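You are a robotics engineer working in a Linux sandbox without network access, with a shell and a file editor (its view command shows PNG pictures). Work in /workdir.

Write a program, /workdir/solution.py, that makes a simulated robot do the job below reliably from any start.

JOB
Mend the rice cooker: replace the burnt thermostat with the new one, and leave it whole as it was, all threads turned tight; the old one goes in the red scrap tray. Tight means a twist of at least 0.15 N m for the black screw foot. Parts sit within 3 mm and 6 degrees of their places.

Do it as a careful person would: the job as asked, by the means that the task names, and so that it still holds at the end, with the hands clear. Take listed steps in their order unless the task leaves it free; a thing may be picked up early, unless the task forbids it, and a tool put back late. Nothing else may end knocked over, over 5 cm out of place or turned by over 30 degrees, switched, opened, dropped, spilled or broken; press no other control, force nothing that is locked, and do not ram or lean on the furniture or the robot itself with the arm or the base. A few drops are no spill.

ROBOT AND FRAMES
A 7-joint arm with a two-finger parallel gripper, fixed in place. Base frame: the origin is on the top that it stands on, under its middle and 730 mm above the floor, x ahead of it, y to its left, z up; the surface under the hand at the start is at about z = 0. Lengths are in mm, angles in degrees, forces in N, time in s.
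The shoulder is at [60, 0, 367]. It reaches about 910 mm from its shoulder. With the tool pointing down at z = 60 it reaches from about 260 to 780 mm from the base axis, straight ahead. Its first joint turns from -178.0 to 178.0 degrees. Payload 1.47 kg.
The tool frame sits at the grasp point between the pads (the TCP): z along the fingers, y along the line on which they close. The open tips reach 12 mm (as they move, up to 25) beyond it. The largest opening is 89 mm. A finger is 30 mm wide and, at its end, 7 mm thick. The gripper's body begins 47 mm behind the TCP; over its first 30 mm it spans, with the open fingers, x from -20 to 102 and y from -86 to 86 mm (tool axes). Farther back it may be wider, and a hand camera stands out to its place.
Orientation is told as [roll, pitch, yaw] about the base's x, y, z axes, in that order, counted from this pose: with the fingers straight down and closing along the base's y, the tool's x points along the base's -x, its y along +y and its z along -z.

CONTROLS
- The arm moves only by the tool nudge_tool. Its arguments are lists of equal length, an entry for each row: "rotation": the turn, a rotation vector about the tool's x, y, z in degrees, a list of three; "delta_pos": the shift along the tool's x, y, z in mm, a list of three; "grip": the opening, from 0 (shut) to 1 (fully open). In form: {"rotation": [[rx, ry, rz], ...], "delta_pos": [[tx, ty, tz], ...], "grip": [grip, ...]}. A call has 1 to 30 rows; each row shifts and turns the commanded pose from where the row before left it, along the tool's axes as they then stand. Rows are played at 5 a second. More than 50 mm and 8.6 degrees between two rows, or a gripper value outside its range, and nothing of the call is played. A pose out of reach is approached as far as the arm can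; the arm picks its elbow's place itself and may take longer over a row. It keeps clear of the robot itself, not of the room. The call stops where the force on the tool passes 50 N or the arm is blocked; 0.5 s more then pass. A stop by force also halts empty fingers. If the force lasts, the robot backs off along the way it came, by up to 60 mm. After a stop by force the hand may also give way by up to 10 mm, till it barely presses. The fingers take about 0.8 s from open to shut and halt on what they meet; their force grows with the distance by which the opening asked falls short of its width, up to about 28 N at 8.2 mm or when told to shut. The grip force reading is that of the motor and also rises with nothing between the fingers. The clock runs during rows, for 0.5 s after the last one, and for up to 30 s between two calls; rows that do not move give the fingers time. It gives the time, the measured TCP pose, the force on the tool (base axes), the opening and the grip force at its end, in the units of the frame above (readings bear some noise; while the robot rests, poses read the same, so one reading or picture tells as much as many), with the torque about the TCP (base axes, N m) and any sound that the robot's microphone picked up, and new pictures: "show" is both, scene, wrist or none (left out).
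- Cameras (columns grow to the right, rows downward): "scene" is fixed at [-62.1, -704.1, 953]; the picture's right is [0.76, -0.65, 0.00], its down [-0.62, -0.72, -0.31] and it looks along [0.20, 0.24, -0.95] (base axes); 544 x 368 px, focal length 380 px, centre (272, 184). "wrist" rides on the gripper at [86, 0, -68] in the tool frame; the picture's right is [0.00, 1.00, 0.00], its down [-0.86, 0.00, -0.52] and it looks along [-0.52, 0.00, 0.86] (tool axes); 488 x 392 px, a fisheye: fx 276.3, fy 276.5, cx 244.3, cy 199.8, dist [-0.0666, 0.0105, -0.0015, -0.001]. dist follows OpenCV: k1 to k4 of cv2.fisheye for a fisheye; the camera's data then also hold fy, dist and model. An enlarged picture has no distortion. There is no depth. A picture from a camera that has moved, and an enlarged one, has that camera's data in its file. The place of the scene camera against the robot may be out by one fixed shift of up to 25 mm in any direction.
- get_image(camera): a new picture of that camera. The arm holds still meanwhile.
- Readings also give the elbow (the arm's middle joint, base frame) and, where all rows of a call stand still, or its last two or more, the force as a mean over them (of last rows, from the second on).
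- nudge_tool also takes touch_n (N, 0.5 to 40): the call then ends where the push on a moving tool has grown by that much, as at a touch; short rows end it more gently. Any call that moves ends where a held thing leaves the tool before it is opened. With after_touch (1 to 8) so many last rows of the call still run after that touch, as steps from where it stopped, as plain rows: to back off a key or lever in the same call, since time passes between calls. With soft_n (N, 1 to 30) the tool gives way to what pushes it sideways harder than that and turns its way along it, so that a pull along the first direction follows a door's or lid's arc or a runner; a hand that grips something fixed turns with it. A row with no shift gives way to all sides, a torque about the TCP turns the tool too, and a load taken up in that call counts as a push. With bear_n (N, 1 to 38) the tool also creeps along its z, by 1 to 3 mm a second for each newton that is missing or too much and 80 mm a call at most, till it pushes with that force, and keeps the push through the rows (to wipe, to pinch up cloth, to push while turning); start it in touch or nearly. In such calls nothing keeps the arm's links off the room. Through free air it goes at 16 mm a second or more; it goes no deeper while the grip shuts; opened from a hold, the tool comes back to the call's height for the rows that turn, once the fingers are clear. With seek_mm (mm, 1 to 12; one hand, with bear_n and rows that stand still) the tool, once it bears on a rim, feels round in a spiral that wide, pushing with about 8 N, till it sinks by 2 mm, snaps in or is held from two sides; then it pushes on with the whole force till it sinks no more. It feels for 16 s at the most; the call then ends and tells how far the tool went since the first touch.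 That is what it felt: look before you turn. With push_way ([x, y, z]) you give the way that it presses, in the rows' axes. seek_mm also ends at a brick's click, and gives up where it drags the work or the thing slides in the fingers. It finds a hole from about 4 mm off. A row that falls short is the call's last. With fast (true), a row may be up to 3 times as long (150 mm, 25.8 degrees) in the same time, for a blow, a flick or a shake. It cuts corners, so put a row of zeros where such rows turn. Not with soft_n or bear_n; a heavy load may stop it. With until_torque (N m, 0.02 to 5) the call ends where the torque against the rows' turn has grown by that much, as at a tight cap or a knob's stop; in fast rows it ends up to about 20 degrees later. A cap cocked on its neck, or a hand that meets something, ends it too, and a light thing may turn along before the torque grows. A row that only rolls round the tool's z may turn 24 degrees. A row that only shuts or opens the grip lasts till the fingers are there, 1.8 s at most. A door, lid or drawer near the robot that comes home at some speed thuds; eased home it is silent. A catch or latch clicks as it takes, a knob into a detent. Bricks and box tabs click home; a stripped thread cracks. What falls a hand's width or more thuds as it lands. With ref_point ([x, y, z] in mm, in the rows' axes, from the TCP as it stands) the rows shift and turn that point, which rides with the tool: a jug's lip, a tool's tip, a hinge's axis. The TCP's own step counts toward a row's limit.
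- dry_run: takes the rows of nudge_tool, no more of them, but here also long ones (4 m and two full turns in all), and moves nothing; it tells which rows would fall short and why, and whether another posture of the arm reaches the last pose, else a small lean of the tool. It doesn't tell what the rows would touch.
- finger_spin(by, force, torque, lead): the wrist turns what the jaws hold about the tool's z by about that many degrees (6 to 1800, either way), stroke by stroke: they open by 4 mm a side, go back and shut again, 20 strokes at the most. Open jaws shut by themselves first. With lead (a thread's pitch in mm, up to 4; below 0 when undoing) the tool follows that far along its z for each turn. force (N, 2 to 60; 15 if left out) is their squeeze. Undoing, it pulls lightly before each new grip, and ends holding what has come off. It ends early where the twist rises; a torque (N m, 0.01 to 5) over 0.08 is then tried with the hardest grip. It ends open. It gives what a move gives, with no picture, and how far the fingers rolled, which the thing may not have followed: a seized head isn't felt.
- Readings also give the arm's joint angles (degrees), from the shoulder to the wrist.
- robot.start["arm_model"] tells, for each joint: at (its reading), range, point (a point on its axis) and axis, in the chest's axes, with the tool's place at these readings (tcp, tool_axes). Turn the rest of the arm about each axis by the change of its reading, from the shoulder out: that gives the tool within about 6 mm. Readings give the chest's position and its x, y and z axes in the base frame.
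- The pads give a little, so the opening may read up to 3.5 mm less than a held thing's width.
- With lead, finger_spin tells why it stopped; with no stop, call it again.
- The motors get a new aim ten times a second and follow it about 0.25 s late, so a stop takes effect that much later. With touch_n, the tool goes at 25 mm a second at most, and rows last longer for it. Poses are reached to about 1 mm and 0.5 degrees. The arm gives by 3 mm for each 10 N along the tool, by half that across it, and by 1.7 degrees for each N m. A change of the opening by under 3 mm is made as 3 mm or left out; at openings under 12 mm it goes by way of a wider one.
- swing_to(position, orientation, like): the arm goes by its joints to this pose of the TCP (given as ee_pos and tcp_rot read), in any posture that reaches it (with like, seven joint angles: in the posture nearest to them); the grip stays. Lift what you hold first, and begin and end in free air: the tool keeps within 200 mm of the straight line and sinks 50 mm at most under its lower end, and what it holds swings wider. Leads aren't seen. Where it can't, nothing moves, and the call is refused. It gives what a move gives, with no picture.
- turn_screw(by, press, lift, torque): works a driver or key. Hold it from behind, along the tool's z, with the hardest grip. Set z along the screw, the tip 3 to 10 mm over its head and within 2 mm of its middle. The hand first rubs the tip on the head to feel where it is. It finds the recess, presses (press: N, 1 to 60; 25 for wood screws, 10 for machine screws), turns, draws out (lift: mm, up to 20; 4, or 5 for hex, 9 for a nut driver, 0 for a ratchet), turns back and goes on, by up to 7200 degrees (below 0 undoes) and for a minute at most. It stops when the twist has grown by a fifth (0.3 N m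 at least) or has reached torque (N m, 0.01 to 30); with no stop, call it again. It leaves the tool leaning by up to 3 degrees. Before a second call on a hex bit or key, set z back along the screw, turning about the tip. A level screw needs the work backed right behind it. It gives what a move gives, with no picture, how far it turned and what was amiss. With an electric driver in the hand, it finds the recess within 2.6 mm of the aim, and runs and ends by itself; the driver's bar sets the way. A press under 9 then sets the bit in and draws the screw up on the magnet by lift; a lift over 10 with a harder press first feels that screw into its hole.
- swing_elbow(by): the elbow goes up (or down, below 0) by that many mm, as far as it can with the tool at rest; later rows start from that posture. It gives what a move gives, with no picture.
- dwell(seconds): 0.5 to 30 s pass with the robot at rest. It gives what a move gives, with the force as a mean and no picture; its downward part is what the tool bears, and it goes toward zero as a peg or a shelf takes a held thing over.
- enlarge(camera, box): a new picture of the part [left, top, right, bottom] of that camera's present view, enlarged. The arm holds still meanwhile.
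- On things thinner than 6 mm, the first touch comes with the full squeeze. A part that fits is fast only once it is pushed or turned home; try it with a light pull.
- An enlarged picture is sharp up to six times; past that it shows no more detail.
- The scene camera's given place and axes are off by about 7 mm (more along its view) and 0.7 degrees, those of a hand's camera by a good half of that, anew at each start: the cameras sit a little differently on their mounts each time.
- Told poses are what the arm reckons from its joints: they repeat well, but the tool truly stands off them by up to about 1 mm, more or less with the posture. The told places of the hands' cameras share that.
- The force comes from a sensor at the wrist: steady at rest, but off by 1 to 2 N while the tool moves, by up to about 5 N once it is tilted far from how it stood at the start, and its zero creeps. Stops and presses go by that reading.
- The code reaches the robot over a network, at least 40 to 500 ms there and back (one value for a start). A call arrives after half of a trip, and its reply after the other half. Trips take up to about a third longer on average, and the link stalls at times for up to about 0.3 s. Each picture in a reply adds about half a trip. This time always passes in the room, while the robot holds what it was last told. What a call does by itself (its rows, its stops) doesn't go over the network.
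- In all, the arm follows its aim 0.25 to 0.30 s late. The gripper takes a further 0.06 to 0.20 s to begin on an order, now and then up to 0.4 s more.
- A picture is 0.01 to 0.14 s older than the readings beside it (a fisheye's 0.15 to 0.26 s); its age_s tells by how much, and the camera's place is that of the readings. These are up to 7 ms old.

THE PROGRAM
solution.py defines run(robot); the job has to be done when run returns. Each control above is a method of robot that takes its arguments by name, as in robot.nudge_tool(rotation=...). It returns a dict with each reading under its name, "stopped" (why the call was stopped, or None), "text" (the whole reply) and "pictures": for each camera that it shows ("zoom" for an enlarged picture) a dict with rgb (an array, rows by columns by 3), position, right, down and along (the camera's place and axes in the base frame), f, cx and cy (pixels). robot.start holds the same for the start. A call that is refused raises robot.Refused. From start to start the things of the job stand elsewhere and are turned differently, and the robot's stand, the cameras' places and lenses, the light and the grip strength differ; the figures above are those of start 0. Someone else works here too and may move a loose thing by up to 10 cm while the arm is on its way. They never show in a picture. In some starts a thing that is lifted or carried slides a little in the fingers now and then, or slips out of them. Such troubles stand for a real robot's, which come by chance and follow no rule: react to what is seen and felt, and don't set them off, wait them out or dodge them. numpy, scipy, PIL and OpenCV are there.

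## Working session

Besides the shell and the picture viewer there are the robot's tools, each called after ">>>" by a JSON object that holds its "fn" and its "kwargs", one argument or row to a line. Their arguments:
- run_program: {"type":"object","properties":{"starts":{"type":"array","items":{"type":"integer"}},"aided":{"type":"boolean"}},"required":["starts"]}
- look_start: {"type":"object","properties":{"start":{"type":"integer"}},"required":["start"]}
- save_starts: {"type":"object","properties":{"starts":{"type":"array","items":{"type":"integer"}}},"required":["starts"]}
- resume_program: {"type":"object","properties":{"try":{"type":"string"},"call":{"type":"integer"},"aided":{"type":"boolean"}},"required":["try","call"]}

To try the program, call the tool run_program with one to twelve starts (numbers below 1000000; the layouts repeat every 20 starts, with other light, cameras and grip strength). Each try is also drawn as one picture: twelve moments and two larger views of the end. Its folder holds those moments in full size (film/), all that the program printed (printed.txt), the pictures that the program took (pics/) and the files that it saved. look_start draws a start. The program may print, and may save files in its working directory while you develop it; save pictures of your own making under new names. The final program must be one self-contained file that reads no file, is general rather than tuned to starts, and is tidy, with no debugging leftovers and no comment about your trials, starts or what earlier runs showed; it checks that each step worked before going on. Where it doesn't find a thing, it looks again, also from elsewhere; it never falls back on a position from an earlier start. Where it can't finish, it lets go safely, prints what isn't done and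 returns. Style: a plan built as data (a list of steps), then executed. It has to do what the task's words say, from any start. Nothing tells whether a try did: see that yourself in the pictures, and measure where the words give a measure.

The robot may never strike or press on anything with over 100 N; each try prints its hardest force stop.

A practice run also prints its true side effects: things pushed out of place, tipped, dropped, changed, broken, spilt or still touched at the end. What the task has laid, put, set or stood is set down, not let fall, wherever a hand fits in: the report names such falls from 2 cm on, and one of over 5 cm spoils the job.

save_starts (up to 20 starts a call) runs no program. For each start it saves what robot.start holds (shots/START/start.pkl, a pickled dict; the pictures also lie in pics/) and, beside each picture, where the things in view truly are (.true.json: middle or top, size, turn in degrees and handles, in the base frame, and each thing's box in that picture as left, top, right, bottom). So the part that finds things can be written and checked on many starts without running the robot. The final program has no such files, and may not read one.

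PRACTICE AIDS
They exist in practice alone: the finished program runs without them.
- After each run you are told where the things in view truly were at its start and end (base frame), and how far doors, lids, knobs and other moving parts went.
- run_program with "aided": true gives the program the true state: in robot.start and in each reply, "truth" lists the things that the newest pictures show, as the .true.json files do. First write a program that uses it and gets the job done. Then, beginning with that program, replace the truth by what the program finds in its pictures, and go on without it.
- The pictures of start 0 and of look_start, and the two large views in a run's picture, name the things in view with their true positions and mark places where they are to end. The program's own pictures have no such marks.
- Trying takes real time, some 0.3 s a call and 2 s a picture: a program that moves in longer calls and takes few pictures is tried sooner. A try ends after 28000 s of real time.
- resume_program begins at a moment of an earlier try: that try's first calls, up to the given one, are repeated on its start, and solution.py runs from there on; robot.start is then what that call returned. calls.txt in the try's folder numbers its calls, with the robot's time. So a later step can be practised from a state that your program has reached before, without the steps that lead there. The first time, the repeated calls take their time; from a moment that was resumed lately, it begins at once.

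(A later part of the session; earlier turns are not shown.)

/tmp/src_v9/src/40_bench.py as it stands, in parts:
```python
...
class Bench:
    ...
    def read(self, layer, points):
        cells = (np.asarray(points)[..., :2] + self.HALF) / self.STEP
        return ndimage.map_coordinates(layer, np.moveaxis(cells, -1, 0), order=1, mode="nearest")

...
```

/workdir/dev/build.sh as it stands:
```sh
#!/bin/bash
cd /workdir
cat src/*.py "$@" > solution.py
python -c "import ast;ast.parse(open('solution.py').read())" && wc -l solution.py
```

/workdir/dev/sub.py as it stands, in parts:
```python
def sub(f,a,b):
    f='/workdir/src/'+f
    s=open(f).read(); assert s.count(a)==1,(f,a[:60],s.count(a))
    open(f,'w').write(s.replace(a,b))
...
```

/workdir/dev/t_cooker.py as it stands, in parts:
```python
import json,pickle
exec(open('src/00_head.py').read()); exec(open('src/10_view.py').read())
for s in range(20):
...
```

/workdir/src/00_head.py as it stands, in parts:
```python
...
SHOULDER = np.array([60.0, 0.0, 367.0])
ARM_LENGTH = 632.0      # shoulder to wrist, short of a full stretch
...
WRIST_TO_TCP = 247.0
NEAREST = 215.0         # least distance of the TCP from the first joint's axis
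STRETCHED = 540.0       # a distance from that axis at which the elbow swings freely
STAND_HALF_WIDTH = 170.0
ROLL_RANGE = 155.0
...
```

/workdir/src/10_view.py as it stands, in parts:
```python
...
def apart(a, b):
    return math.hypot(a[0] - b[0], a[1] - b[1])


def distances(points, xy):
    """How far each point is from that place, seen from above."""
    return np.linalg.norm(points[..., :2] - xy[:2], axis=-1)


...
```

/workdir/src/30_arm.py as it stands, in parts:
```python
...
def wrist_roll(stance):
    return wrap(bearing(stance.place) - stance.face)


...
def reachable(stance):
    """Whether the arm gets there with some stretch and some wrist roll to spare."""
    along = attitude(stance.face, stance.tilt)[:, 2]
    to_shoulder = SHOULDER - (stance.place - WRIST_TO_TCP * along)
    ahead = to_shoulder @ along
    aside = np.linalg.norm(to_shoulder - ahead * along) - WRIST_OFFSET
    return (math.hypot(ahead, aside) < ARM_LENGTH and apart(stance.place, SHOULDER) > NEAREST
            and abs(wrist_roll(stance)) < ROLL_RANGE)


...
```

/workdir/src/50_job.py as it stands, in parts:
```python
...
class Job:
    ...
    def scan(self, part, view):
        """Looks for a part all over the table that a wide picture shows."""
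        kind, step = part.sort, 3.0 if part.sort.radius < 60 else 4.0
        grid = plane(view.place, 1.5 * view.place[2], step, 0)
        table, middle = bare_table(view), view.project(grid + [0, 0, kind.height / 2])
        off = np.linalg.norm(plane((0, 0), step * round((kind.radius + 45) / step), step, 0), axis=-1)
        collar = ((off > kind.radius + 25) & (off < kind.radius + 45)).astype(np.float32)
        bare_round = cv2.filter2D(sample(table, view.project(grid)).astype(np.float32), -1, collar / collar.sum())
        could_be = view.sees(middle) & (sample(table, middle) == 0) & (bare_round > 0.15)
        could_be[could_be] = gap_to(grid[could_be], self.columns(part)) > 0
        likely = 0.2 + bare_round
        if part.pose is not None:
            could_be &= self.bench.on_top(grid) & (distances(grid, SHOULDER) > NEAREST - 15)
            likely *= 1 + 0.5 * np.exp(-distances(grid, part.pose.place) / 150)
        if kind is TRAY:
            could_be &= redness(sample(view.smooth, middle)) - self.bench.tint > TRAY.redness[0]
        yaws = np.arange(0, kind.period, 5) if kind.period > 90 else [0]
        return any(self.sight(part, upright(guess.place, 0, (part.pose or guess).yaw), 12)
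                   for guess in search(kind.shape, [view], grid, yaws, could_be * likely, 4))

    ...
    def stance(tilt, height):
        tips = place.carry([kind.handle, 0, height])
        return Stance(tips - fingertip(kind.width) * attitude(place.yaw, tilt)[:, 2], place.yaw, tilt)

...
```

```bash
cd /workdir; cat dev/debug.py dev/stress.py dev/stress_shell.py dev/check.py
```

```text
# ======== development instrumentation (not part of the final program)
import pickle as _pk, time as _tm, traceback as _tb
_LOG = open("log.txt", "w")
_FITS = []
_J = {}
def _log(*a):
    print(*a, file=_LOG, flush=True)
def _f(a, n=1):
    return "[" + " ".join(f"{x:.{n}f}" for x in np.ravel(a)) + "]"
def _P(p):
    return "None" if p is None else f"{_f(p.place,2)} yaw {p.yaw:.1f} lean {p.lean:.1f}"
class _D(dict):
    def __missing__(s, k):
        return next(v for q, v in s.items() if q.shape is k.shape and q.redness == k.redness)
_KN = _D({FOOT: "foot", SHELL: "shell", BRIDGE: "bridge", SPRING: "spring", THERMOSTAT: "new", BURNT_THERMOSTAT: "burnt", TRAY: "tray"})
for _k, _vs in OVERTURNED.items():
    for _v in _vs:
        if _k is not BURNT_THERMOSTAT:
            _KN[_v] = _KN[_k] + ("-side" if _v.nudge else "-lying" if _v.period == 360 else "-inv")
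_TN = {"foot": "screw foot", "shell": "base shell", "bridge": "bridge", "spring": "spring", "new": "new thermo", "burnt": "burnt thermo", "tray": "scrap tray"}
def _truth(kn, near):
    ts = [t for t in _J.get("truth", []) if _TN[kn.split("-")[0]] in t["name"] or "-" in kn and kn[:3] == "new" and "thermo" in t["name"]]
    if not ts:
        return ""
    t = min(ts, key=lambda t: apart(t.get("centre", t.get("top")), near))
    return f"TRUE {t.get('centre', t.get('top'))} z0 {t.get('foot_top_z',[0])[0]} yaw {t['yaw']} tilt {t.get('tilt')}"
class _Rob:
    def __init__(s, r):
        s.r, s.start, s.Refused, s.n = r, r.start, r.Refused, 0
    def __getattr__(s, name):
        def call(**k):
            o = getattr(s.r, name)(**k)
            s.n += 1
            if "truth" in o:
                _J["truth"] = o["truth"]
            if "ee_pos" in o:
                extra = " ".join(l for l in o["text"].splitlines() if l.startswith("heard") or "out of reach" in l)
                j = o["joint angles"]
                _log(f"   #{s.n} {name[:5]} n{len(k.get('grip', []))} t{o['t']:.0f} p{_f(o['ee_pos'])} r{_f(o['tcp_rot'])} F{_f(o.get('mean force', o['ft_force']))} Tz{o['wrist_torque'][2]} w{o['grip_width']} g{o['gripper_force']} j3 {j[2]:.0f} j7 {j[6]:.0f}",
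                     {a: b for a, b in k.items() if a not in ("rotation", "delta_pos", "grip")} or "", (o["stopped"] or "")[:60], extra[:150])
            else:
                _log(f"   #{s.n} {name} {k.get('box','')}")
            _J["n"] = s.n
            return o
        return call
_view0 = Arm.view
def _view(self, picture):
    v = _view0(self, picture)
    v.n, v.tool, v.width, v.truth = _J.get("n", 0), self.tool, self.now["grip_width"], _J.get("truth")
    return v
Arm.view = _view
_m0 = Job.matches
def _m(self, kind, pose, share, view):
    ok = _m0(self, kind, pose, share, view)
    c = np.median(sample(view.smooth, view.project(pose.carry(kind.patches))), axis=0)
    import sys
    who = sys._getframe(1).f_code.co_name
    who = sys._getframe(2).f_code.co_name if who == "note" else who
    _log(f"  SEE {who} {_KN[kind]} #{view.n} share {share:.2f} red {redness(c) - self.bench.tint:.2f} {'ok' if ok else 'NO'} {_P(pose)}", _truth(_KN[kind], pose.place))
    _FITS.append(dict(who=who, kind=_KN[kind], n=view.n, place=pose.place, axes=pose.axes, share=share, ok=ok, width=view.width, mount=self.arm.mount, truth=view.truth, cooker=(self.cooker.place, self.cooker.axes)))
    return ok
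Job.matches = _m
def _wrap(name, after=None):
    f0 = getattr(Job, name)
    def f(self, *a, **k):
        nm = [n for n, p in self.parts.items() if any(p is x for x in a)]
        if after is None:
            _log(f" > {name} {nm}")
        before = self.hold
        r = f0(self, *a, **k)
        if after:
            after(self, r, before, *a)
        return r
    setattr(Job, name, f)
for _n in ("survey", "take_off", "scrap", "put_in", "clip_on", "screw_on", "recover", "hunt", "pick", "park", "insert", "tighten", "release", "start_thread", "screw_home", "turn_over", "make_room", "retrieve"):
    _wrap(_n)
_fit0 = fit
def fit(*a, **k):
    r = _fit0(*a, **k)
    _J.setdefault("fits", []).append((r, a[2][0]))
    del _J["fits"][:-12]
    return r
def _ch(self, r, before):
    v = _J["fits"][-1][1]
    pose = self.arm.tool @ self.hold
    kn = _KN[self.carried.kind]
    share = max(x[1] for x, w in _J["fits"] if w is v)
    d = before.inverse() @ self.hold
    _log(f"  HOLD {kn} #{v.n} share {share:.2f} hold {_f(self.hold.place,2)} change {_f(self.hold.place - before.place,2)} rot {_f(Rotation.from_matrix(self.hold.axes @ before.axes.T).as_rotvec(degrees=True))} world {_P(pose)}", _truth(kn, pose.place))
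    _FITS.append(dict(who="hold", kind=kn, n=v.n, place=pose.place, axes=pose.axes, share=share, ok=True, width=v.width, mount=self.arm.mount, truth=v.truth, before=(before.place, before.axes), tool=(self.arm.tool.place, self.arm.tool.axes)))
_wrap("check_hold", _ch)
_wrap("measure_cooker", lambda self, r, b, *a: _log(f"  COOKER {_P(self.cooker)} shares {[round(x[1], 2) for x, w in _J['fits'][-2:]]}"))
_wrap("measure_stud", lambda self, r, b, *a: _log(f"  STUD {_P(a[0].seat)} share {_J['fits'][-1][0][1]:.2f}"))
_wrap("free_spot", lambda self, r, b, *a: _log(f"  SPOT {_KN[a[0].kind]} {_f(r)}"))
_wrap("seated", lambda self, r, b, *a: _log(f"  SEATED {r} {_P(self.seat(a[0]).inverse() @ a[0].pose) if a[0].pose else ''}"))
_wrap("turning_place", lambda self, r, b, *a: _log(f"  TURNPLACE {_P(r)} roll {wrap(bearing(r.place) - r.yaw):.0f} clear", [round(self.clearance(st, hand_points(a[0].kind.opening, w), self.columns(a[0]))) for st, w in zip(tipping(a[0].kind, r), (0, 1))]))
_bf0 = best_fit
def best_fit(*a):
    r = _bf0(*a)
    _J.setdefault("bf", []).append(f"{_KN[a[0]]} {r[1]:.2f}")
    return r
_wrap("sight", lambda self, r, b, *a: _log("      alts", *_J.pop("bf")) if a[0].sort in OVERTURNED else _J.pop("bf"))
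_STATES = []
_do0 = Job.do
def _do(self, action, name):
    if self.cooker is not None:
        pp = lambda p: None if p is None else (p.place, p.axes)
        _STATES.append(dict(n=_J.get("n"), step=(action, name), mount=self.arm.mount, cooker=pp(self.cooker), ways=(0,), bare=np.packbits(self.bench.bare), tint=self.bench.tint,
            parts={k: (_KN[p.kind], pp(p.pose), pp(p.seat)) for k, p in self.parts.items()}))
        _pk.dump(_STATES, open("states.pkl", "wb"))
    return _do0(self, action, name)
Job.do = _do
def _restore(robot, st):
    r = _Rob(robot)
    r.start = r.nudge_tool(rotation=[[0, 0, 0]], delta_pos=[[0, 0, 0]], grip=[robot.start.get("grip_width", 60) / 88.7], show="wrist")
    job = Job(r); up = lambda p: None if p is None else Pose(*p)
    job.arm.opening = r.start["grip_width"]
    way = upright((0, 0), 0, st["ways"][0])
    job.arm.mount, job.cooker, job.bench.tint = st["mount"], up(st["cooker"]) @ way, st["tint"]
    job.bench.open_up(np.unpackbits(st["bare"])[:job.bench.bare.size].reshape(job.bench.bare.shape) > 0)
    for k, (kn, pose, seat) in st["parts"].items():
        p = job.parts[k]; p.pose, p.seat = up(pose), seat and way.inverse() @ up(seat); p.kind = {v: q for q, v in _KN.items()}[kn]
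    return job
_print0 = print
def _pr(*a, **k):
    _print0(*a, **k)
    if "file" not in k:
        _print0("!!", *a, file=_LOG, flush=True)
print = _pr
_run0 = run
def run(robot):
    t0 = _tm.process_time()
    try:
        _run0(_Rob(robot))
    except Exception:
        print(_tb.format_exc()[-900:])
    print("cpu", round(_tm.process_time() - t0))
    _pk.dump(_FITS, open("fits.pkl", "wb"))
_vf0 = vent_fits
def vent_fits(place, spread, views):
    t0 = _tm.process_time()
    r = list(_vf0(place, spread, views))
    b = best_of(r, (None, 0))
    _log(f"  VENTS #{views[0].n} #{views[1].n} n {len(r)} cpu {_tm.process_time() - t0:.0f} share {b[1]:.2f} mid {_f(b[0].carry([0, 0, 18])) if b[0] else ''} {_P(b[0])}", _truth("shell", place))
    _FITS.append(dict(who="vents", kind="shell", n=views[1].n, place=place, spread=spread, share=b[1], mount=_J["arm"].mount, truth=views[1].truth))
    return r
_ai0 = Arm.__init__
def _ai(self, robot):
    _ai0(self, robot)
    _J["arm"] = self
Arm.__init__ = _ai
_wrap("cramped_grasp", lambda self, r, b, *a: _log(f"  CRAMPED {_f(r[0].place)} face {r[0].face:.0f} tilt {r[0].tilt} width {r[1]:.1f} clear {self.clearance(r[0], hand_points(r[1] + NARROW_GAP), a[1]):.1f}"))
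for _k, _vs in LEANING.items():
    for _i, _v in enumerate(_vs):
        if _k is not BURNT_THERMOSTAT:
            _KN[_v] = _KN[_k] + f"-lean{_i}"


# ======== practice only: lets carried parts go, to exercise the recovery
import random as _rnd
_DROP = dict(rows=None, job=None)
_play0 = Arm.play
def _play(self, poses, **options):
    job = _DROP["job"]
    if _DROP["rows"] is None or options or not (self.held and job.carried) or len(poses) < 2:
        return _play0(self, poses, **options)
    if _DROP["rows"] >= len(poses):
        _DROP["rows"] -= len(poses)
        return _play0(self, poses, **options)
    k, _DROP["rows"] = _DROP["rows"], None
    chunk = poses[:k + 2]
    rows = [a.inverse() @ b for a, b in zip([self.aim] + chunk, chunk)]
    wide = self.held + 7
    self.now = self.robot.nudge_tool(rotation=[Rotation.from_matrix(r.axes).as_rotvec(degrees=True).round(5).tolist() for r in rows],
        delta_pos=[r.place.round(5).tolist() for r in rows], grip=[(self.opening if i < k else wide) / FULL_OPENING for i in range(len(rows))])
    self.aim, self.held, self.opening = self.tool, None, wide
    self.rest(4)
    raise Trouble(f"LET GO at {apart(self.tool.place, job.cooker.place):.0f} from the middle, z {self.tool.place[2]:.0f}")
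Arm.play = _play
def _run0(robot):
    job = _DROP["job"] = Job(robot)
    _rnd.seed(int(np.asarray(robot.start["pictures"]["wrist"]["rgb"]).sum()))
    again = [PLAN[5], PLAN[6], PLAN[9], PLAN[10]]
    steps = [(s, 0) for s in PLAN[:5]] + [(s, 0.55) for s in PLAN[5:11] + again + PLAN[11:13]]
    for (action, name), p in steps:
        _DROP["rows"] = _rnd.randint(0, 9 if action in ("take_off", "scrap") else 15) if _rnd.random() < p else None
        if not job.do(action, name):
            print("FAILED", action, name)
            break
    _DROP["rows"] = None
    job.arm.rise(SURVEY_HEIGHT)
def _run0(robot):
    job = _DROP["job"] = Job(robot)
    _rnd.seed(int(np.asarray(robot.start["pictures"]["wrist"]["rgb"]).sum()))
    steps = [(s, 0) for s in PLAN[:4]] + [(s, 0.9) for s in [PLAN[4], PLAN[11]] * 2]
    for (action, name), p in steps:
        _DROP["rows"] = _rnd.randint(0, 7) if action == "take_off" else _rnd.randint(5, 12)
        if _rnd.random() > p:
            _DROP["rows"] = None
        if not job.do(action, name):
            print("FAILED", action, name)
            break
    _DROP["rows"] = None
    job.arm.rise(SURVEY_HEIGHT)
import re,glob,sys,numpy as np
for f in sorted(glob.glob(f'/workdir/runs/{sys.argv[1]}*/log.txt')):
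    L=open(f).read(); 
    tq=[max(float(x) for x in re.findall(r'Tz(\S+)',seg)) for seg in re.split(r' > screw_on',L)[1:]]
    fz=max(np.linalg.norm([float(x) for x in m.split()]) for m in re.findall(r' F\[(.*?)\]',L))
    seeks=[re.findall(r"> insert \['(.*?)'",L[:m.start()])[-1] for m in re.finditer('seek_mm',L)]
    seat=[(round(float(np.hypot(float(a),float(b))),1),round(float(c),1)) for a,b,c in re.findall(r'SEATED True \[(\S+) (\S+) (\S+)\]',L)]
    print(f.split('/')[-2][-3:],'Tz',tq,'Fmax',round(fz),'snap',L.count('snap'),'seeks',seeks,'studs',re.findall(r'STUD .* share (\S+)',L),'worst seat',max(s[0] for s in seat),max(abs(s[1]) for s in seat),len(seat))
```

```bash
cd /workdir; cat > /tmp/e.py <<'EOF'
exec(open('/workdir/dev/sub.py').read())
sub('00_head.py','''NEAREST = 215.0         # least distance of the TCP from the first joint's axis
''','''NEAREST = 215.0         # least distance of the hand from the first joint's axis ...
NEAREST_TIPS = 165.0    # ... and of its fingers when they lean inward
''')
sub('30_arm.py','''    return (math.hypot(ahead, aside) < ARM_LENGTH and apart(stance.place, SHOULDER) > NEAREST
            and abs(wrist_roll(stance)) < ROLL_RANGE)
''','''    return (math.hypot(ahead, aside) < ARM_LENGTH and abs(wrist_roll(stance)) < ROLL_RANGE
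            and apart(stance.place, SHOULDER) > NEAREST_TIPS and apart(stance.place - 100 * along, SHOULDER) > NEAREST)
''')
sub('50_job.py','(distances(grid, SHOULDER) > NEAREST - 15)','(distances(grid, SHOULDER) > NEAREST_TIPS)')
EOF
python /tmp/e.py; dev/build.sh dev/debug.py dev/stress.py dev/stress_shell.py
```

```text
2079 solution.py
```

>>> {"fn": "run_program", "kwargs": {
  "starts": [312,313,314,315],
  "aided": true
}}

```text
start 312: the program ran to its end; ended at 992 s after 498 calls; force stops 0; side effects: none; picture: runs/051_start312/film.png
truly, at the start (base frame, mm): new thermostat middle [461.0, -186.0, 14.0], turned -60.0 degrees; cream base shell middle [351.0, -45.0, 107.0], turned -45.0 degrees; black screw foot middle [394.0, -2.0, 121.0], turned -45.0 degrees; black screw foot middle [367.0, -103.0, 121.0], turned -45.0 degrees; black screw foot middle [293.0, -29.0, 121.0], turned -45.0 degrees; burnt thermostat middle [351.0, -45.0, 78.0], turned -45.0 degrees; scrap tray top [397.0, -306.0, 4.0], turned -46.0 degrees; red scrap tray middle [397.0, -306.0, 13.0], turned -46.0 degrees
truly, at the end (base frame, mm): new thermostat middle [461.0, -186.0, 14.0], turned -60.0 degrees; cream base shell middle [352.0, -45.0, 107.0], turned 75.0 degrees; metal bridge middle [351.0, -45.0, 103.0], turned -45.0 degrees; black screw foot middle [503.0, -256.0, 10.0], turned 17.0 degrees; black screw foot middle [639.0, -206.0, 10.0], turned -30.0 degrees; black screw foot middle [582.0, -254.0, 10.0], turned 76.0 degrees; scrap tray top [397.0, -306.0, 4.0], turned -46.0 degrees; rice cooker leaflet middle [565.0, 95.0, 133.0], turned -38.0 degrees; green round capacitor middle [144.0, 141.0, 25.0], turned 135.0 degrees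; black round capacitor middle [220.0, 217.0, 22.0], turned -45.0 degrees; short white header middle [105.0, 103.0, 18.0], turned -45.0 degrees; red scrap tray middle [397.0, -306.0, 13.0], turned -46.0 degrees; large brown capacitor middle [134.0, 227.0, 32.0], turned 45.0 degrees
take_off shell: LET GO at 218 from the middle, z 198
put_in shell: LET GO at 36 from the middle, z 198
put_in shell: the fingers didn't close on it
take_off shell: LET GO at 146 from the middle, z 200
put_in shell: LET GO at 32 from the middle, z 199
cpu 127

start 313: the program ran to its end; ended at 743 s after 440 calls; force stops 0; side effects: none; picture: runs/051_start313/film.png
truly, at the start (base frame, mm): new thermostat middle [601.0, 93.0, 14.0], turned 26.0 degrees; cream base shell middle [530.0, 267.0, 107.0], turned 0.0 degrees; black screw foot middle [530.0, 327.0, 121.0], turned 0.0 degrees; black screw foot middle [582.0, 237.0, 121.0], turned 0.0 degrees; black screw foot middle [478.0, 237.0, 121.0], turned 0.0 degrees; scrap tray top [718.0, 102.0, 4.0], turned 23.0 degrees; short white header middle [252.0, 197.0, 18.0], turned 0.0 degrees; green round capacitor middle [252.0, 251.0, 25.0], turned 180.0 degrees; black round capacitor middle [184.0, 197.0, 22.0], turned 90.0 degrees; small teal transformer middle [184.0, 251.0, 22.0], turned 0.0 degrees; black round capacitor middle [252.0, 359.0, 22.0], turned 0.0 degrees; large brown capacitor middle [184.0, 305.0, 32.0], turned 90.0 degrees; red scrap tray middle [718.0, 102.0, 13.0], turned 23.0 degrees; large yellow transformer middle [252.0, 413.0, 27.0], turned -180.0 degrees; yellow block capacitor middle [184.0, 359.0, 22.0], turned 90.0 degrees
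truly, at the end (base frame, mm): new thermostat middle [601.0, 93.0, 14.0], turned 26.0 degrees; cream base shell middle [530.0, 267.0, 107.0], turned 1.0 degrees; metal bridge middle [530.0, 267.0, 103.0], turned 0.0 degrees; black screw foot middle [620.0, 17.0, 10.0], turned 139.0 degrees; black screw foot middle [330.0, 77.0, 10.0], turned 133.0 degrees; black screw foot middle [371.0, 147.0, 10.0], turned 130.0 degrees; scrap tray top [718.0, 102.0, 4.0], turned 23.0 degrees; rice cooker leaflet middle [712.0, 534.0, 133.0], turned -5.0 degrees; green round capacitor middle [252.0, 251.0, 25.0], turned 180.0 degrees; black round capacitor middle [252.0, 359.0, 22.0], turned 0.0 degrees; red scrap tray middle [718.0, 102.0, 13.0], turned 23.0 degrees; short white header middle [252.0, 197.0, 18.0], turned 0.0 degrees; large yellow transformer middle [252.0, 413.0, 27.0], turned -180.0 degrees
take_off shell: LET GO at 76 from the middle, z 199
put_in shell: LET GO at 1 from the middle, z 199
take_off shell: LET GO at 1 from the middle, z 198
put_in shell: LET GO at 1 from the middle, z 173
cpu 59

start 314: the program ran to its end; ended at 1853 s after 970 calls; force stops 0; side effects: none; picture: runs/051_start314/film.png
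truly, at the start (base frame, mm): new thermostat middle [78.0, -542.0, 14.0], turned -18.0 degrees; cream base shell middle [267.0, -380.0, 107.0], turned -90.0 degrees; black screw foot middle [327.0, -380.0, 121.0], turned -90.0 degrees; black screw foot middle [237.0, -432.0, 121.0], turned -90.0 degrees; black screw foot middle [237.0, -328.0, 121.0], turned -90.0 degrees; scrap tray top [247.0, -567.0, 4.0], turned -129.0 degrees; rice cooker leaflet middle [504.0, -524.0, 133.0], turned -93.0 degrees; black round capacitor middle [359.0, -102.0, 22.0], turned -90.0 degrees; green round capacitor middle [251.0, -102.0, 25.0], turned 90.0 degrees; large yellow transformer middle [413.0, -102.0, 27.0], turned 90.0 degrees; short white header middle [197.0, -102.0, 18.0], turned -90.0 degrees; large brown capacitor middle [305.0, -34.0, 32.0], turned 0.0 degrees; yellow block capacitor middle [359.0, -34.0, 22.0], turned 0.0 degrees; finned heat sink middle [414.0, -34.0, 28.0], turned -90.0 degrees; small teal transformer middle [251.0, -34.0, 22.0], turned -90.0 degrees; red scrap tray middle [247.0, -567.0, 13.0], turned -129.0 degrees
truly, at the end (base frame, mm): new thermostat middle [78.0, -542.0, 14.0], turned -18.0 degrees; coil spring middle [267.0, -380.0, 92.0], turned -90.0 degrees; cream base shell middle [2.0, -324.0, 20.0], turned -89.0 degrees; metal bridge middle [267.0, -380.0, 103.0], turned -90.0 degrees; black screw foot middle [96.0, -266.0, 10.0], turned 62.0 degrees; black screw foot middle [-3.0, -549.0, 10.0], turned -39.0 degrees; burnt thermostat middle [267.0, -380.0, 78.0], turned -90.0 degrees; scrap tray top [247.0, -567.0, 4.0], turned -129.0 degrees; rice cooker leaflet middle [504.0, -524.0, 133.0], turned -93.0 degrees; red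 scrap tray middle [247.0, -567.0, 13.0], turned -129.0 degrees
take_off shell: LET GO at 95 from the middle, z 201
put_in shell: the fingers met something on the way down
put_in shell: LET GO at 1 from the middle, z 174
take_off shell: LET GO at 0 from the middle, z 199
put_in shell: LET GO at 0 from the middle, z 200
put_in shell: the fingers didn't close on it
put_in shell: it is nowhere to be seen
put_in shell: it is nowhere to be seen
put_in shell: it is nowhere to be seen
put_in shell: it is nowhere to be seen
put_in shell: it is nowhere to be seen
FAILED put_in shell
cpu 272

start 315: the program ran to its end; ended at 774 s after 425 calls; force stops 0; side effects: none; picture: runs/051_start315/film.png
truly, at the start (base frame, mm): new thermostat middle [631.0, 147.0, 14.0], turned 47.0 degrees; cream base shell middle [430.0, 267.0, 107.0], turned 0.0 degrees; black screw foot middle [430.0, 327.0, 121.0], turned 0.0 degrees; black screw foot middle [482.0, 237.0, 121.0], turned 0.0 degrees; black screw foot middle [378.0, 237.0, 121.0], turned 0.0 degrees; scrap tray top [686.0, 291.0, 4.0], turned 179.0 degrees; large yellow transformer middle [152.0, 413.0, 27.0], turned 180.0 degrees; black round capacitor middle [152.0, 359.0, 22.0], turned 0.0 degrees; rice cooker leaflet middle [489.0, 488.0, 133.0], turned -1.0 degrees; finned heat sink middle [84.0, 414.0, 28.0], turned 0.0 degrees; yellow block capacitor middle [84.0, 359.0, 22.0], turned 90.0 degrees; large brown capacitor middle [84.0, 305.0, 32.0], turned 90.0 degrees; green round capacitor middle [152.0, 251.0, 25.0], turned 180.0 degrees
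truly, at the end (base frame, mm): new thermostat middle [631.0, 147.0, 14.0], turned 47.0 degrees; cream base shell middle [431.0, 267.0, 107.0], turned 0.0 degrees; metal bridge middle [430.0, 267.0, 103.0], turned 0.0 degrees; black screw foot middle [296.0, 131.0, 10.0], turned 162.0 degrees; black screw foot middle [661.0, 6.0, 10.0], turned 148.0 degrees; black screw foot middle [681.0, 78.0, 10.0], turned -23.0 degrees; scrap tray top [686.0, 291.0, 4.0], turned 179.0 degrees; rice cooker leaflet middle [489.0, 488.0, 133.0], turned -1.0 degrees; green round capacitor middle [152.0, 251.0, 25.0], turned 180.0 degrees; black round capacitor middle [152.0, 359.0, 22.0], turned 0.0 degrees; red scrap tray middle [686.0, 291.0, 13.0], turned 179.0 degrees; short white header middle [152.0, 197.0, 18.0], turned 0.0 degrees; large yellow transformer middle [152.0, 413.0, 27.0], turned 180.0 degrees
take_off foot 1: it slipped out of the fingers
take_off shell: LET GO at 185 from the middle, z 199
put_in shell: LET GO at 1 from the middle, z 173
take_off shell: LET GO at 0 from the middle, z 200
put_in shell: LET GO at 75 from the middle, z 200
cpu 59
```

```bash
cd /workdir; grep -v '^   #' runs/051_start314/log.txt | cut -c1-230 | sed -n '45,150p'
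```

```text
  COOKER [266.78 -380.06 89.00] yaw 0.0 lean 0.0 shares [0.12, 0.64]
  SEE in_cooker shell #261 share 0.16 red 0.62 NO [267.18 -379.90 89.04] yaw -0.8 lean 0.8 TRUE [174.0, -334.0, 72.0] z0 -15.0 yaw -127.0 tilt 42
 > retrieve ['shell']
  VENTS #265 #267 n 40 cpu 15 share 0.98 mid [175.4 -333.5 73.0] [186.43 -338.45 59.68] yaw 153.2 lean 42.3 TRUE [174.0, -334.0, 72.0] z0 -15.0 yaw -127.0 tilt 42
 > park []
  SPOT shell [46.8 -410.1]
  HOLD shell #278 share 0.69 hold [-27.00 -0.17 47.07] change [0.72 0.08 0.65] rot [-0.1 -0.8 -0.1] world [45.69 -409.15 34.49] yaw -39.9 lean 0.9 TRUE [46.0, -409.0, 52.0] z0 32.0 yaw -145.0 tilt 1
 > release []
 > put_in ['shell']
  COOKER [266.62 -380.43 89.00] yaw 0.1 lean 0.0 shares [0.08, 0.91]
  SEE in_cooker shell #288 share 0.14 red 0.51 NO [267.07 -380.83 89.57] yaw -0.1 lean 0.8 TRUE [46.0, -410.0, 19.0] z0 0.0 yaw -145.0 tilt 0
  SEATED False [-220.57 -29.22 -89.00] yaw -40.0 lean 0.0
  SEE sight shell #292 share 0.86 red 0.15 ok [45.71 -409.70 0.00] yaw -54.8 lean 0.0 TRUE [46.0, -410.0, 19.0] z0 0.0 yaw -145.0 tilt 0
 > pick ['shell']
!! put_in shell: the fingers met something on the way down
 > recover []
 > put_in ['shell']
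  COOKER [266.86 -380.01 89.00] yaw 0.1 lean 0.0 shares [0.16, 0.92]
  SEE in_cooker shell #305 share 0.19 red 0.61 NO [267.23 -380.40 88.66] yaw -0.4 lean 1.4 TRUE [16.0, -411.0, 19.0] z0 0.0 yaw -145.0 tilt 0
  SEATED False [-221.19 -29.32 -89.00] yaw -54.9 lean 0.0
  SEE sight shell #309 share 0.14 red 0.16 NO [41.76 -416.25 0.00] yaw -29.8 lean 0.0 TRUE [16.0, -411.0, 19.0] z0 0.0 yaw -145.0 tilt 0
  SEE sight shell #311 share 0.10 red -0.00 NO [120.10 -428.74 0.00] yaw -84.7 lean 0.0 TRUE [16.0, -411.0, 19.0] z0 0.0 yaw -145.0 tilt 0
  SEE sight shell #312 share 0.12 red 0.17 NO [26.57 -410.31 0.00] yaw -55.1 lean 0.0 TRUE [16.0, -411.0, 19.0] z0 0.0 yaw -145.0 tilt 0
  SEE sight shell #313 share 0.15 red 0.17 NO [60.18 -484.27 0.00] yaw -92.4 lean 0.0 TRUE [16.0, -411.0, 19.0] z0 0.0 yaw -145.0 tilt 0
 > hunt ['shell']
  SEE sight shell #317 share 0.68 red 0.14 ok [16.68 -410.22 0.00] yaw -55.0 lean 0.0 TRUE [16.0, -411.0, 19.0] z0 0.0 yaw -145.0 tilt 0
  SEE sight shell #319 share 0.72 red 0.10 ok [16.75 -410.50 0.00] yaw -55.0 lean 0.0 TRUE [16.0, -411.0, 19.0] z0 0.0 yaw -145.0 tilt 0
  SEE sight shell #323 share 0.84 red 0.16 ok [15.46 -410.98 0.00] yaw -55.0 lean 0.0 TRUE [16.0, -411.0, 19.0] z0 0.0 yaw -145.0 tilt 0
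 > pick ['shell']
!! put_in shell: LET GO at 1 from the middle, z 174
 > recover []
 > put_in ['shell']
  COOKER [266.86 -380.01 89.00] yaw 0.1 lean 0.0 shares [0.09, 0.19]
  SEE in_cooker shell #340 share 0.20 red 0.28 NO [268.66 -378.99 97.59] yaw -1.6 lean 3.5 TRUE [273.0, -380.0, 120.0] z0 102.0 yaw -86.0 tilt 0
  SEATED False [-0.34 -0.14 91.00] yaw 0.2 lean 0.0
  COOKER [266.86 -380.01 89.00] yaw 0.1 lean 0.0 shares [0.13, 0.18]
  SEE in_cooker shell #343 share 0.20 red 0.28 NO [268.68 -379.12 97.98] yaw -1.9 lean 3.7 TRUE [273.0, -380.0, 120.0] z0 102.0 yaw -86.0 tilt 0
 > retrieve ['shell']
  VENTS #347 #349 n 40 cpu 19 share 1.00 mid [272.9 -379.7 120.6] [272.94 -379.63 102.56] yaw 169.5 lean 0.1 TRUE [273.0, -380.0, 120.0] z0 102.0 yaw -86.0 tilt 0
 > park []
  SPOT shell [46.9 -410.0]
  HOLD shell #358 share 0.94 hold [-0.05 0.26 49.48] change [0.56 0.45 0.15] rot [0.1 -0.0 -0.0] world [46.47 -409.98 35.12] yaw -30.1 lean 0.3 TRUE [47.0, -410.0, 53.0] z0 34.0 yaw -120.0 tilt 0
 > release []
  SEE sight shell #368 share 0.86 red 0.16 ok [46.99 -409.24 0.00] yaw -30.3 lean 0.0 TRUE [47.0, -409.0, 19.0] z0 0.0 yaw -120.0 tilt 0
 > pick ['shell']
  HOLD shell #377 share 0.88 hold [-0.22 0.09 48.92] change [0.16 0.25 -0.38] rot [0.1 -0.1 0.1] world [266.96 -380.19 123.98] yaw -0.1 lean 0.4 TRUE [267.0, -380.0, 142.0] z0 123.0 yaw -90.0 tilt 0
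 > insert ['shell']
 > release []
  COOKER [267.55 -380.10 89.00] yaw -0.2 lean 0.0 shares [1.0, 0.19]
  SEE in_cooker shell #385 share 0.93 red 0.23 ok [267.53 -380.21 89.32] yaw -0.2 lean 0.1 TRUE [268.0, -380.0, 107.0] z0 89.0 yaw -90.0 tilt 0
  SEATED True [-0.02 -0.11 0.32] yaw 0.0 lean 0.1
 > take_off ['shell']
  COOKER [267.55 -380.21 89.00] yaw -0.2 lean 0.0 shares [1.0, 0.17]
  SEE in_cooker shell #388 share 0.94 red 0.18 ok [267.54 -380.39 89.24] yaw -0.2 lean 0.1 TRUE [268.0, -380.0, 107.0] z0 89.0 yaw -90.0 tilt 0
 > pick ['shell']
 > park []
  SPOT shell [47.5 -410.2]
!! take_off shell: LET GO at 0 from the middle, z 199
 > recover []
 > take_off ['shell']
  COOKER [266.41 -381.01 89.00] yaw 0.2 lean 0.0 shares [1.0, 0.22]
  SEE in_cooker shell #401 share 0.94 red 0.19 ok [266.49 -380.94 88.92] yaw 0.2 lean 0.2 TRUE [266.0, -381.0, 107.0] z0 89.0 yaw -90.0 tilt 0
 > pick ['shell']
 > park []
  SPOT shell [46.4 -411.0]
  HOLD shell #411 share 0.90 hold [0.26 -0.06 48.84] change [0.29 -0.01 0.06] rot [-0.0 -0.1 0.2] world [47.20 -411.25 35.16] yaw -30.2 lean 0.3 TRUE [47.0, -411.0, 54.0] z0 35.0 yaw -120.0 tilt 0
 > release []
 > put_in ['shell']
  COOKER [266.87 -380.16 89.00] yaw 0.1 lean 0.0 shares [0.09, 0.89]
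  SEE in_cooker shell #420 share 0.16 red 0.55 NO [266.95 -379.98 87.79] yaw -0.0 lean 1.1 TRUE [46.0, -412.0, 19.0] z0 0.0 yaw -120.0 tilt 0
  SEATED False [-220.70 -31.81 -89.00] yaw -29.8 lean 0.0
  SEE sight shell #424 share 0.86 red 0.17 ok [46.32 -411.47 0.00] yaw -29.7 lean 0.0 TRUE [46.0, -412.0, 19.0] z0 0.0 yaw -120.0 tilt 0
 > pick ['shell']
!! put_in shell: LET GO at 0 from the middle, z 200
 > recover []
 > put_in ['shell']
  COOKER [266.75 -380.17 89.00] yaw 0.1 lean 0.0 shares [0.14, 0.92]
  SEE in_cooker shell #437 share 0.20 red 0.63 NO [267.17 -380.25 88.34] yaw -0.4 lean 1.5 TRUE [2.0, -324.0, 20.0] z0 -7.0 yaw -89.0 tilt 175
  SEATED False [-0.12 0.17 91.00] yaw -0.5 lean 0.0
  COOKER [266.75 -380.09 89.00] yaw 0.1 lean 0.0 shares [0.14, 0.92]
  SEE in_cooker shell #440 share 0.21 red 0.62 NO [267.15 -380.30 88.63] yaw -0.4 lean 1.7 TRUE [2.0, -324.0, 20.0] z0 -7.0 yaw -89.0 tilt 175
 > retrieve ['shell']
  VENTS #444 #446 n 40 cpu 9 share 0.22 mid [301.3 -440.0 62.2] [298.11 -426.83 50.35] yaw -82.8 lean 48.7 TRUE [2.0, -324.0, 20.0] z0 -7.0 yaw -89.0 tilt 175
  VENTS #449 #452 n 40 cpu 10 share 0.20 mid [88.6 -286.6 130.0] [97.47 -286.02 114.32] yaw -176.2 lean 29.5 TRUE [2.0, -324.0, 20.0] z0 -7.0 yaw -89.0 tilt 175
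  VENTS #455 #458 n 40 cpu 8 share 0.21 mid [478.6 -356.9 90.4] [468.56 -347.86 78.56] yaw -51.5 lean 48.7 TRUE [2.0, -324.0, 20.0] z0 -7.0 yaw -89.0 tilt 175
  VENTS #461 #463 n 40 cpu 5 share 0.22 mid [447.6 -623.9 99.8] [442.42 -624.92 82.59] yaw 15.5 lean 16.9 TRUE [2.0, -324.0, 20.0] z0 -7.0 yaw -89.0 tilt 175
  VENTS #466 #469 n 40 cpu 12 share 0.96 mid [3.1 -324.1 16.1] [3.00 -322.68 -1.82] yaw 60.8 lean 4.4 TRUE [2.0, -324.0, 20.0] z0 -7.0 yaw -89.0 tilt 175
!! put_in shell: the fingers didn't close on it
 > recover []
 > make_room ['shell']
 > put_in ['shell']
  COOKER [266.82 -380.09 89.00] yaw 0.0 lean 0.0 shares [0.09, 0.89]
  SEE in_cooker shell #483 share 0.17 red 0.32 NO [267.16 -380.24 88.35] yaw 0.1 lean 0.5 TRUE [2.0, -324.0, 20.0] z0 -7.0 yaw -89.0 tilt 175
  SEATED False [-263.79 57.52 -90.82] yaw 0.9 lean 4.4
  SEE sight shell #487 share 0.45 red 0.10 NO [1.36 -324.75 -1.82] yaw -59.0 lean 0.0 TRUE [2.0, -324.0, 20.0] z0 -7.0 yaw -89.0 tilt 175
  SEE sight shell #489 share 0.20 red -0.00 NO [142.27 -396.90 0.00] yaw 33.2 lean 0.0 TRUE [2.0, -324.0, 20.0] z0 -7.0 yaw -89.0 tilt 175
  SEE sight shell #490 share 0.11 red 0.17 NO [77.85 -308.27 0.00] yaw 38.8 lean 0.0 TRUE [2.0, -324.0, 20.0] z0 -7.0 yaw -89.0 tilt 175
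  SEE sight shell #491 share 0.09 red 0.19 NO [31.61 -226.51 0.00] yaw 50.1 lean 0.0 TRUE [2.0, -324.0, 20.0] z0 -7.0 yaw -89.0 tilt 175
 > hunt ['shell']
  SEE sight shell #495 share 0.16 red -0.03 NO [615.87 -45.12 0.00] yaw -39.9 lean 0.0 TRUE [2.0, -324.0, 20.0] z0 -7.0 yaw -89.0 tilt 175
  SEE sight shell #496 share 0.09 red 0.17 NO [86.37 -317.26 0.00] yaw -33.9 lean 0.0 TRUE [2.0, -324.0, 20.0] z0 -7.0 yaw -89.0 tilt 175
  SEE sight shell #497 share 0.09 red 0.18 NO [49.39 -244.45 0.00] yaw 12.8 lean 0.0 TRUE [2.0, -324.0, 20.0] z0 -7.0 yaw -89.0 tilt 175
  SEE sight shell #500 share 0.47 red 0.12 NO [2.17 -323.07 0.00] yaw 60.6 lean 0.0 TRUE [2.0, -324.0, 20.0] z0 -7.0 yaw -89.0 tilt 175
  SEE sight shell #501 share 0.11 red 0.19 NO [58.68 -264.69 0.00] yaw -43.2 lean 0.0 TRUE [2.0, -324.0, 20.0] z0 -7.0 yaw -89.0 tilt 175
  SEE sight shell #502 share 0.13 red 0.19 NO [36.93 -249.98 0.00] yaw -22.2 lean 0.0 TRUE [2.0, -324.0, 20.0] z0 -7.0 yaw -89.0 tilt 175
  SEE sight shell #506 share 0.49 red 0.16 NO [3.30 -323.02 0.00] yaw -58.6 lean 0.0 TRUE [2.0, -324.0, 20.0] z0 -7.0 yaw -89.0 tilt 175
```

View /workdir/runs/051_start314/film.png

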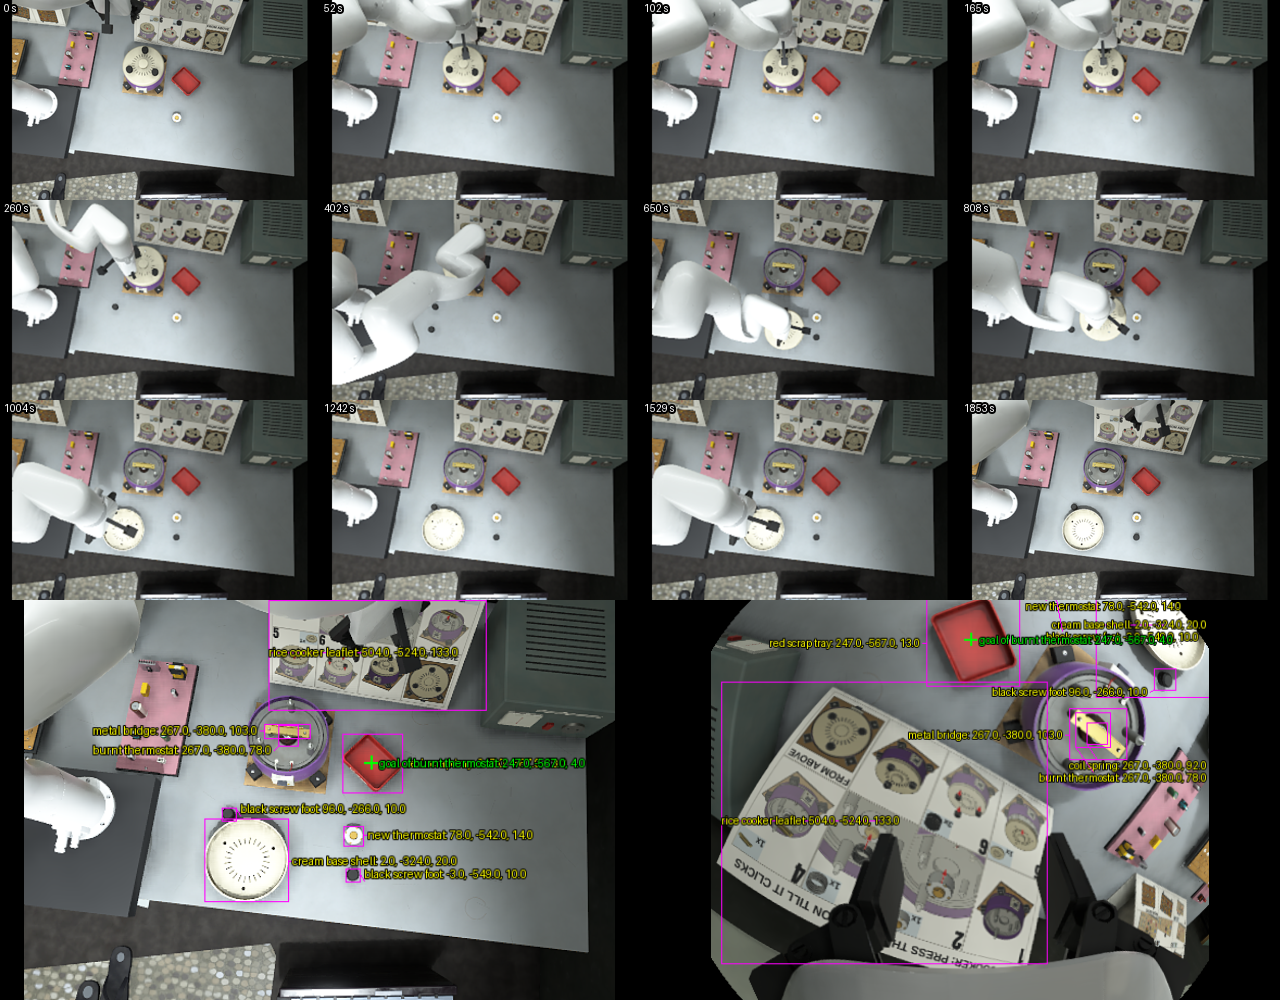

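```bash
cd /workdir; dev/build.sh dev/debug.py dev/stress.py
```

```text
2066 solution.py
```

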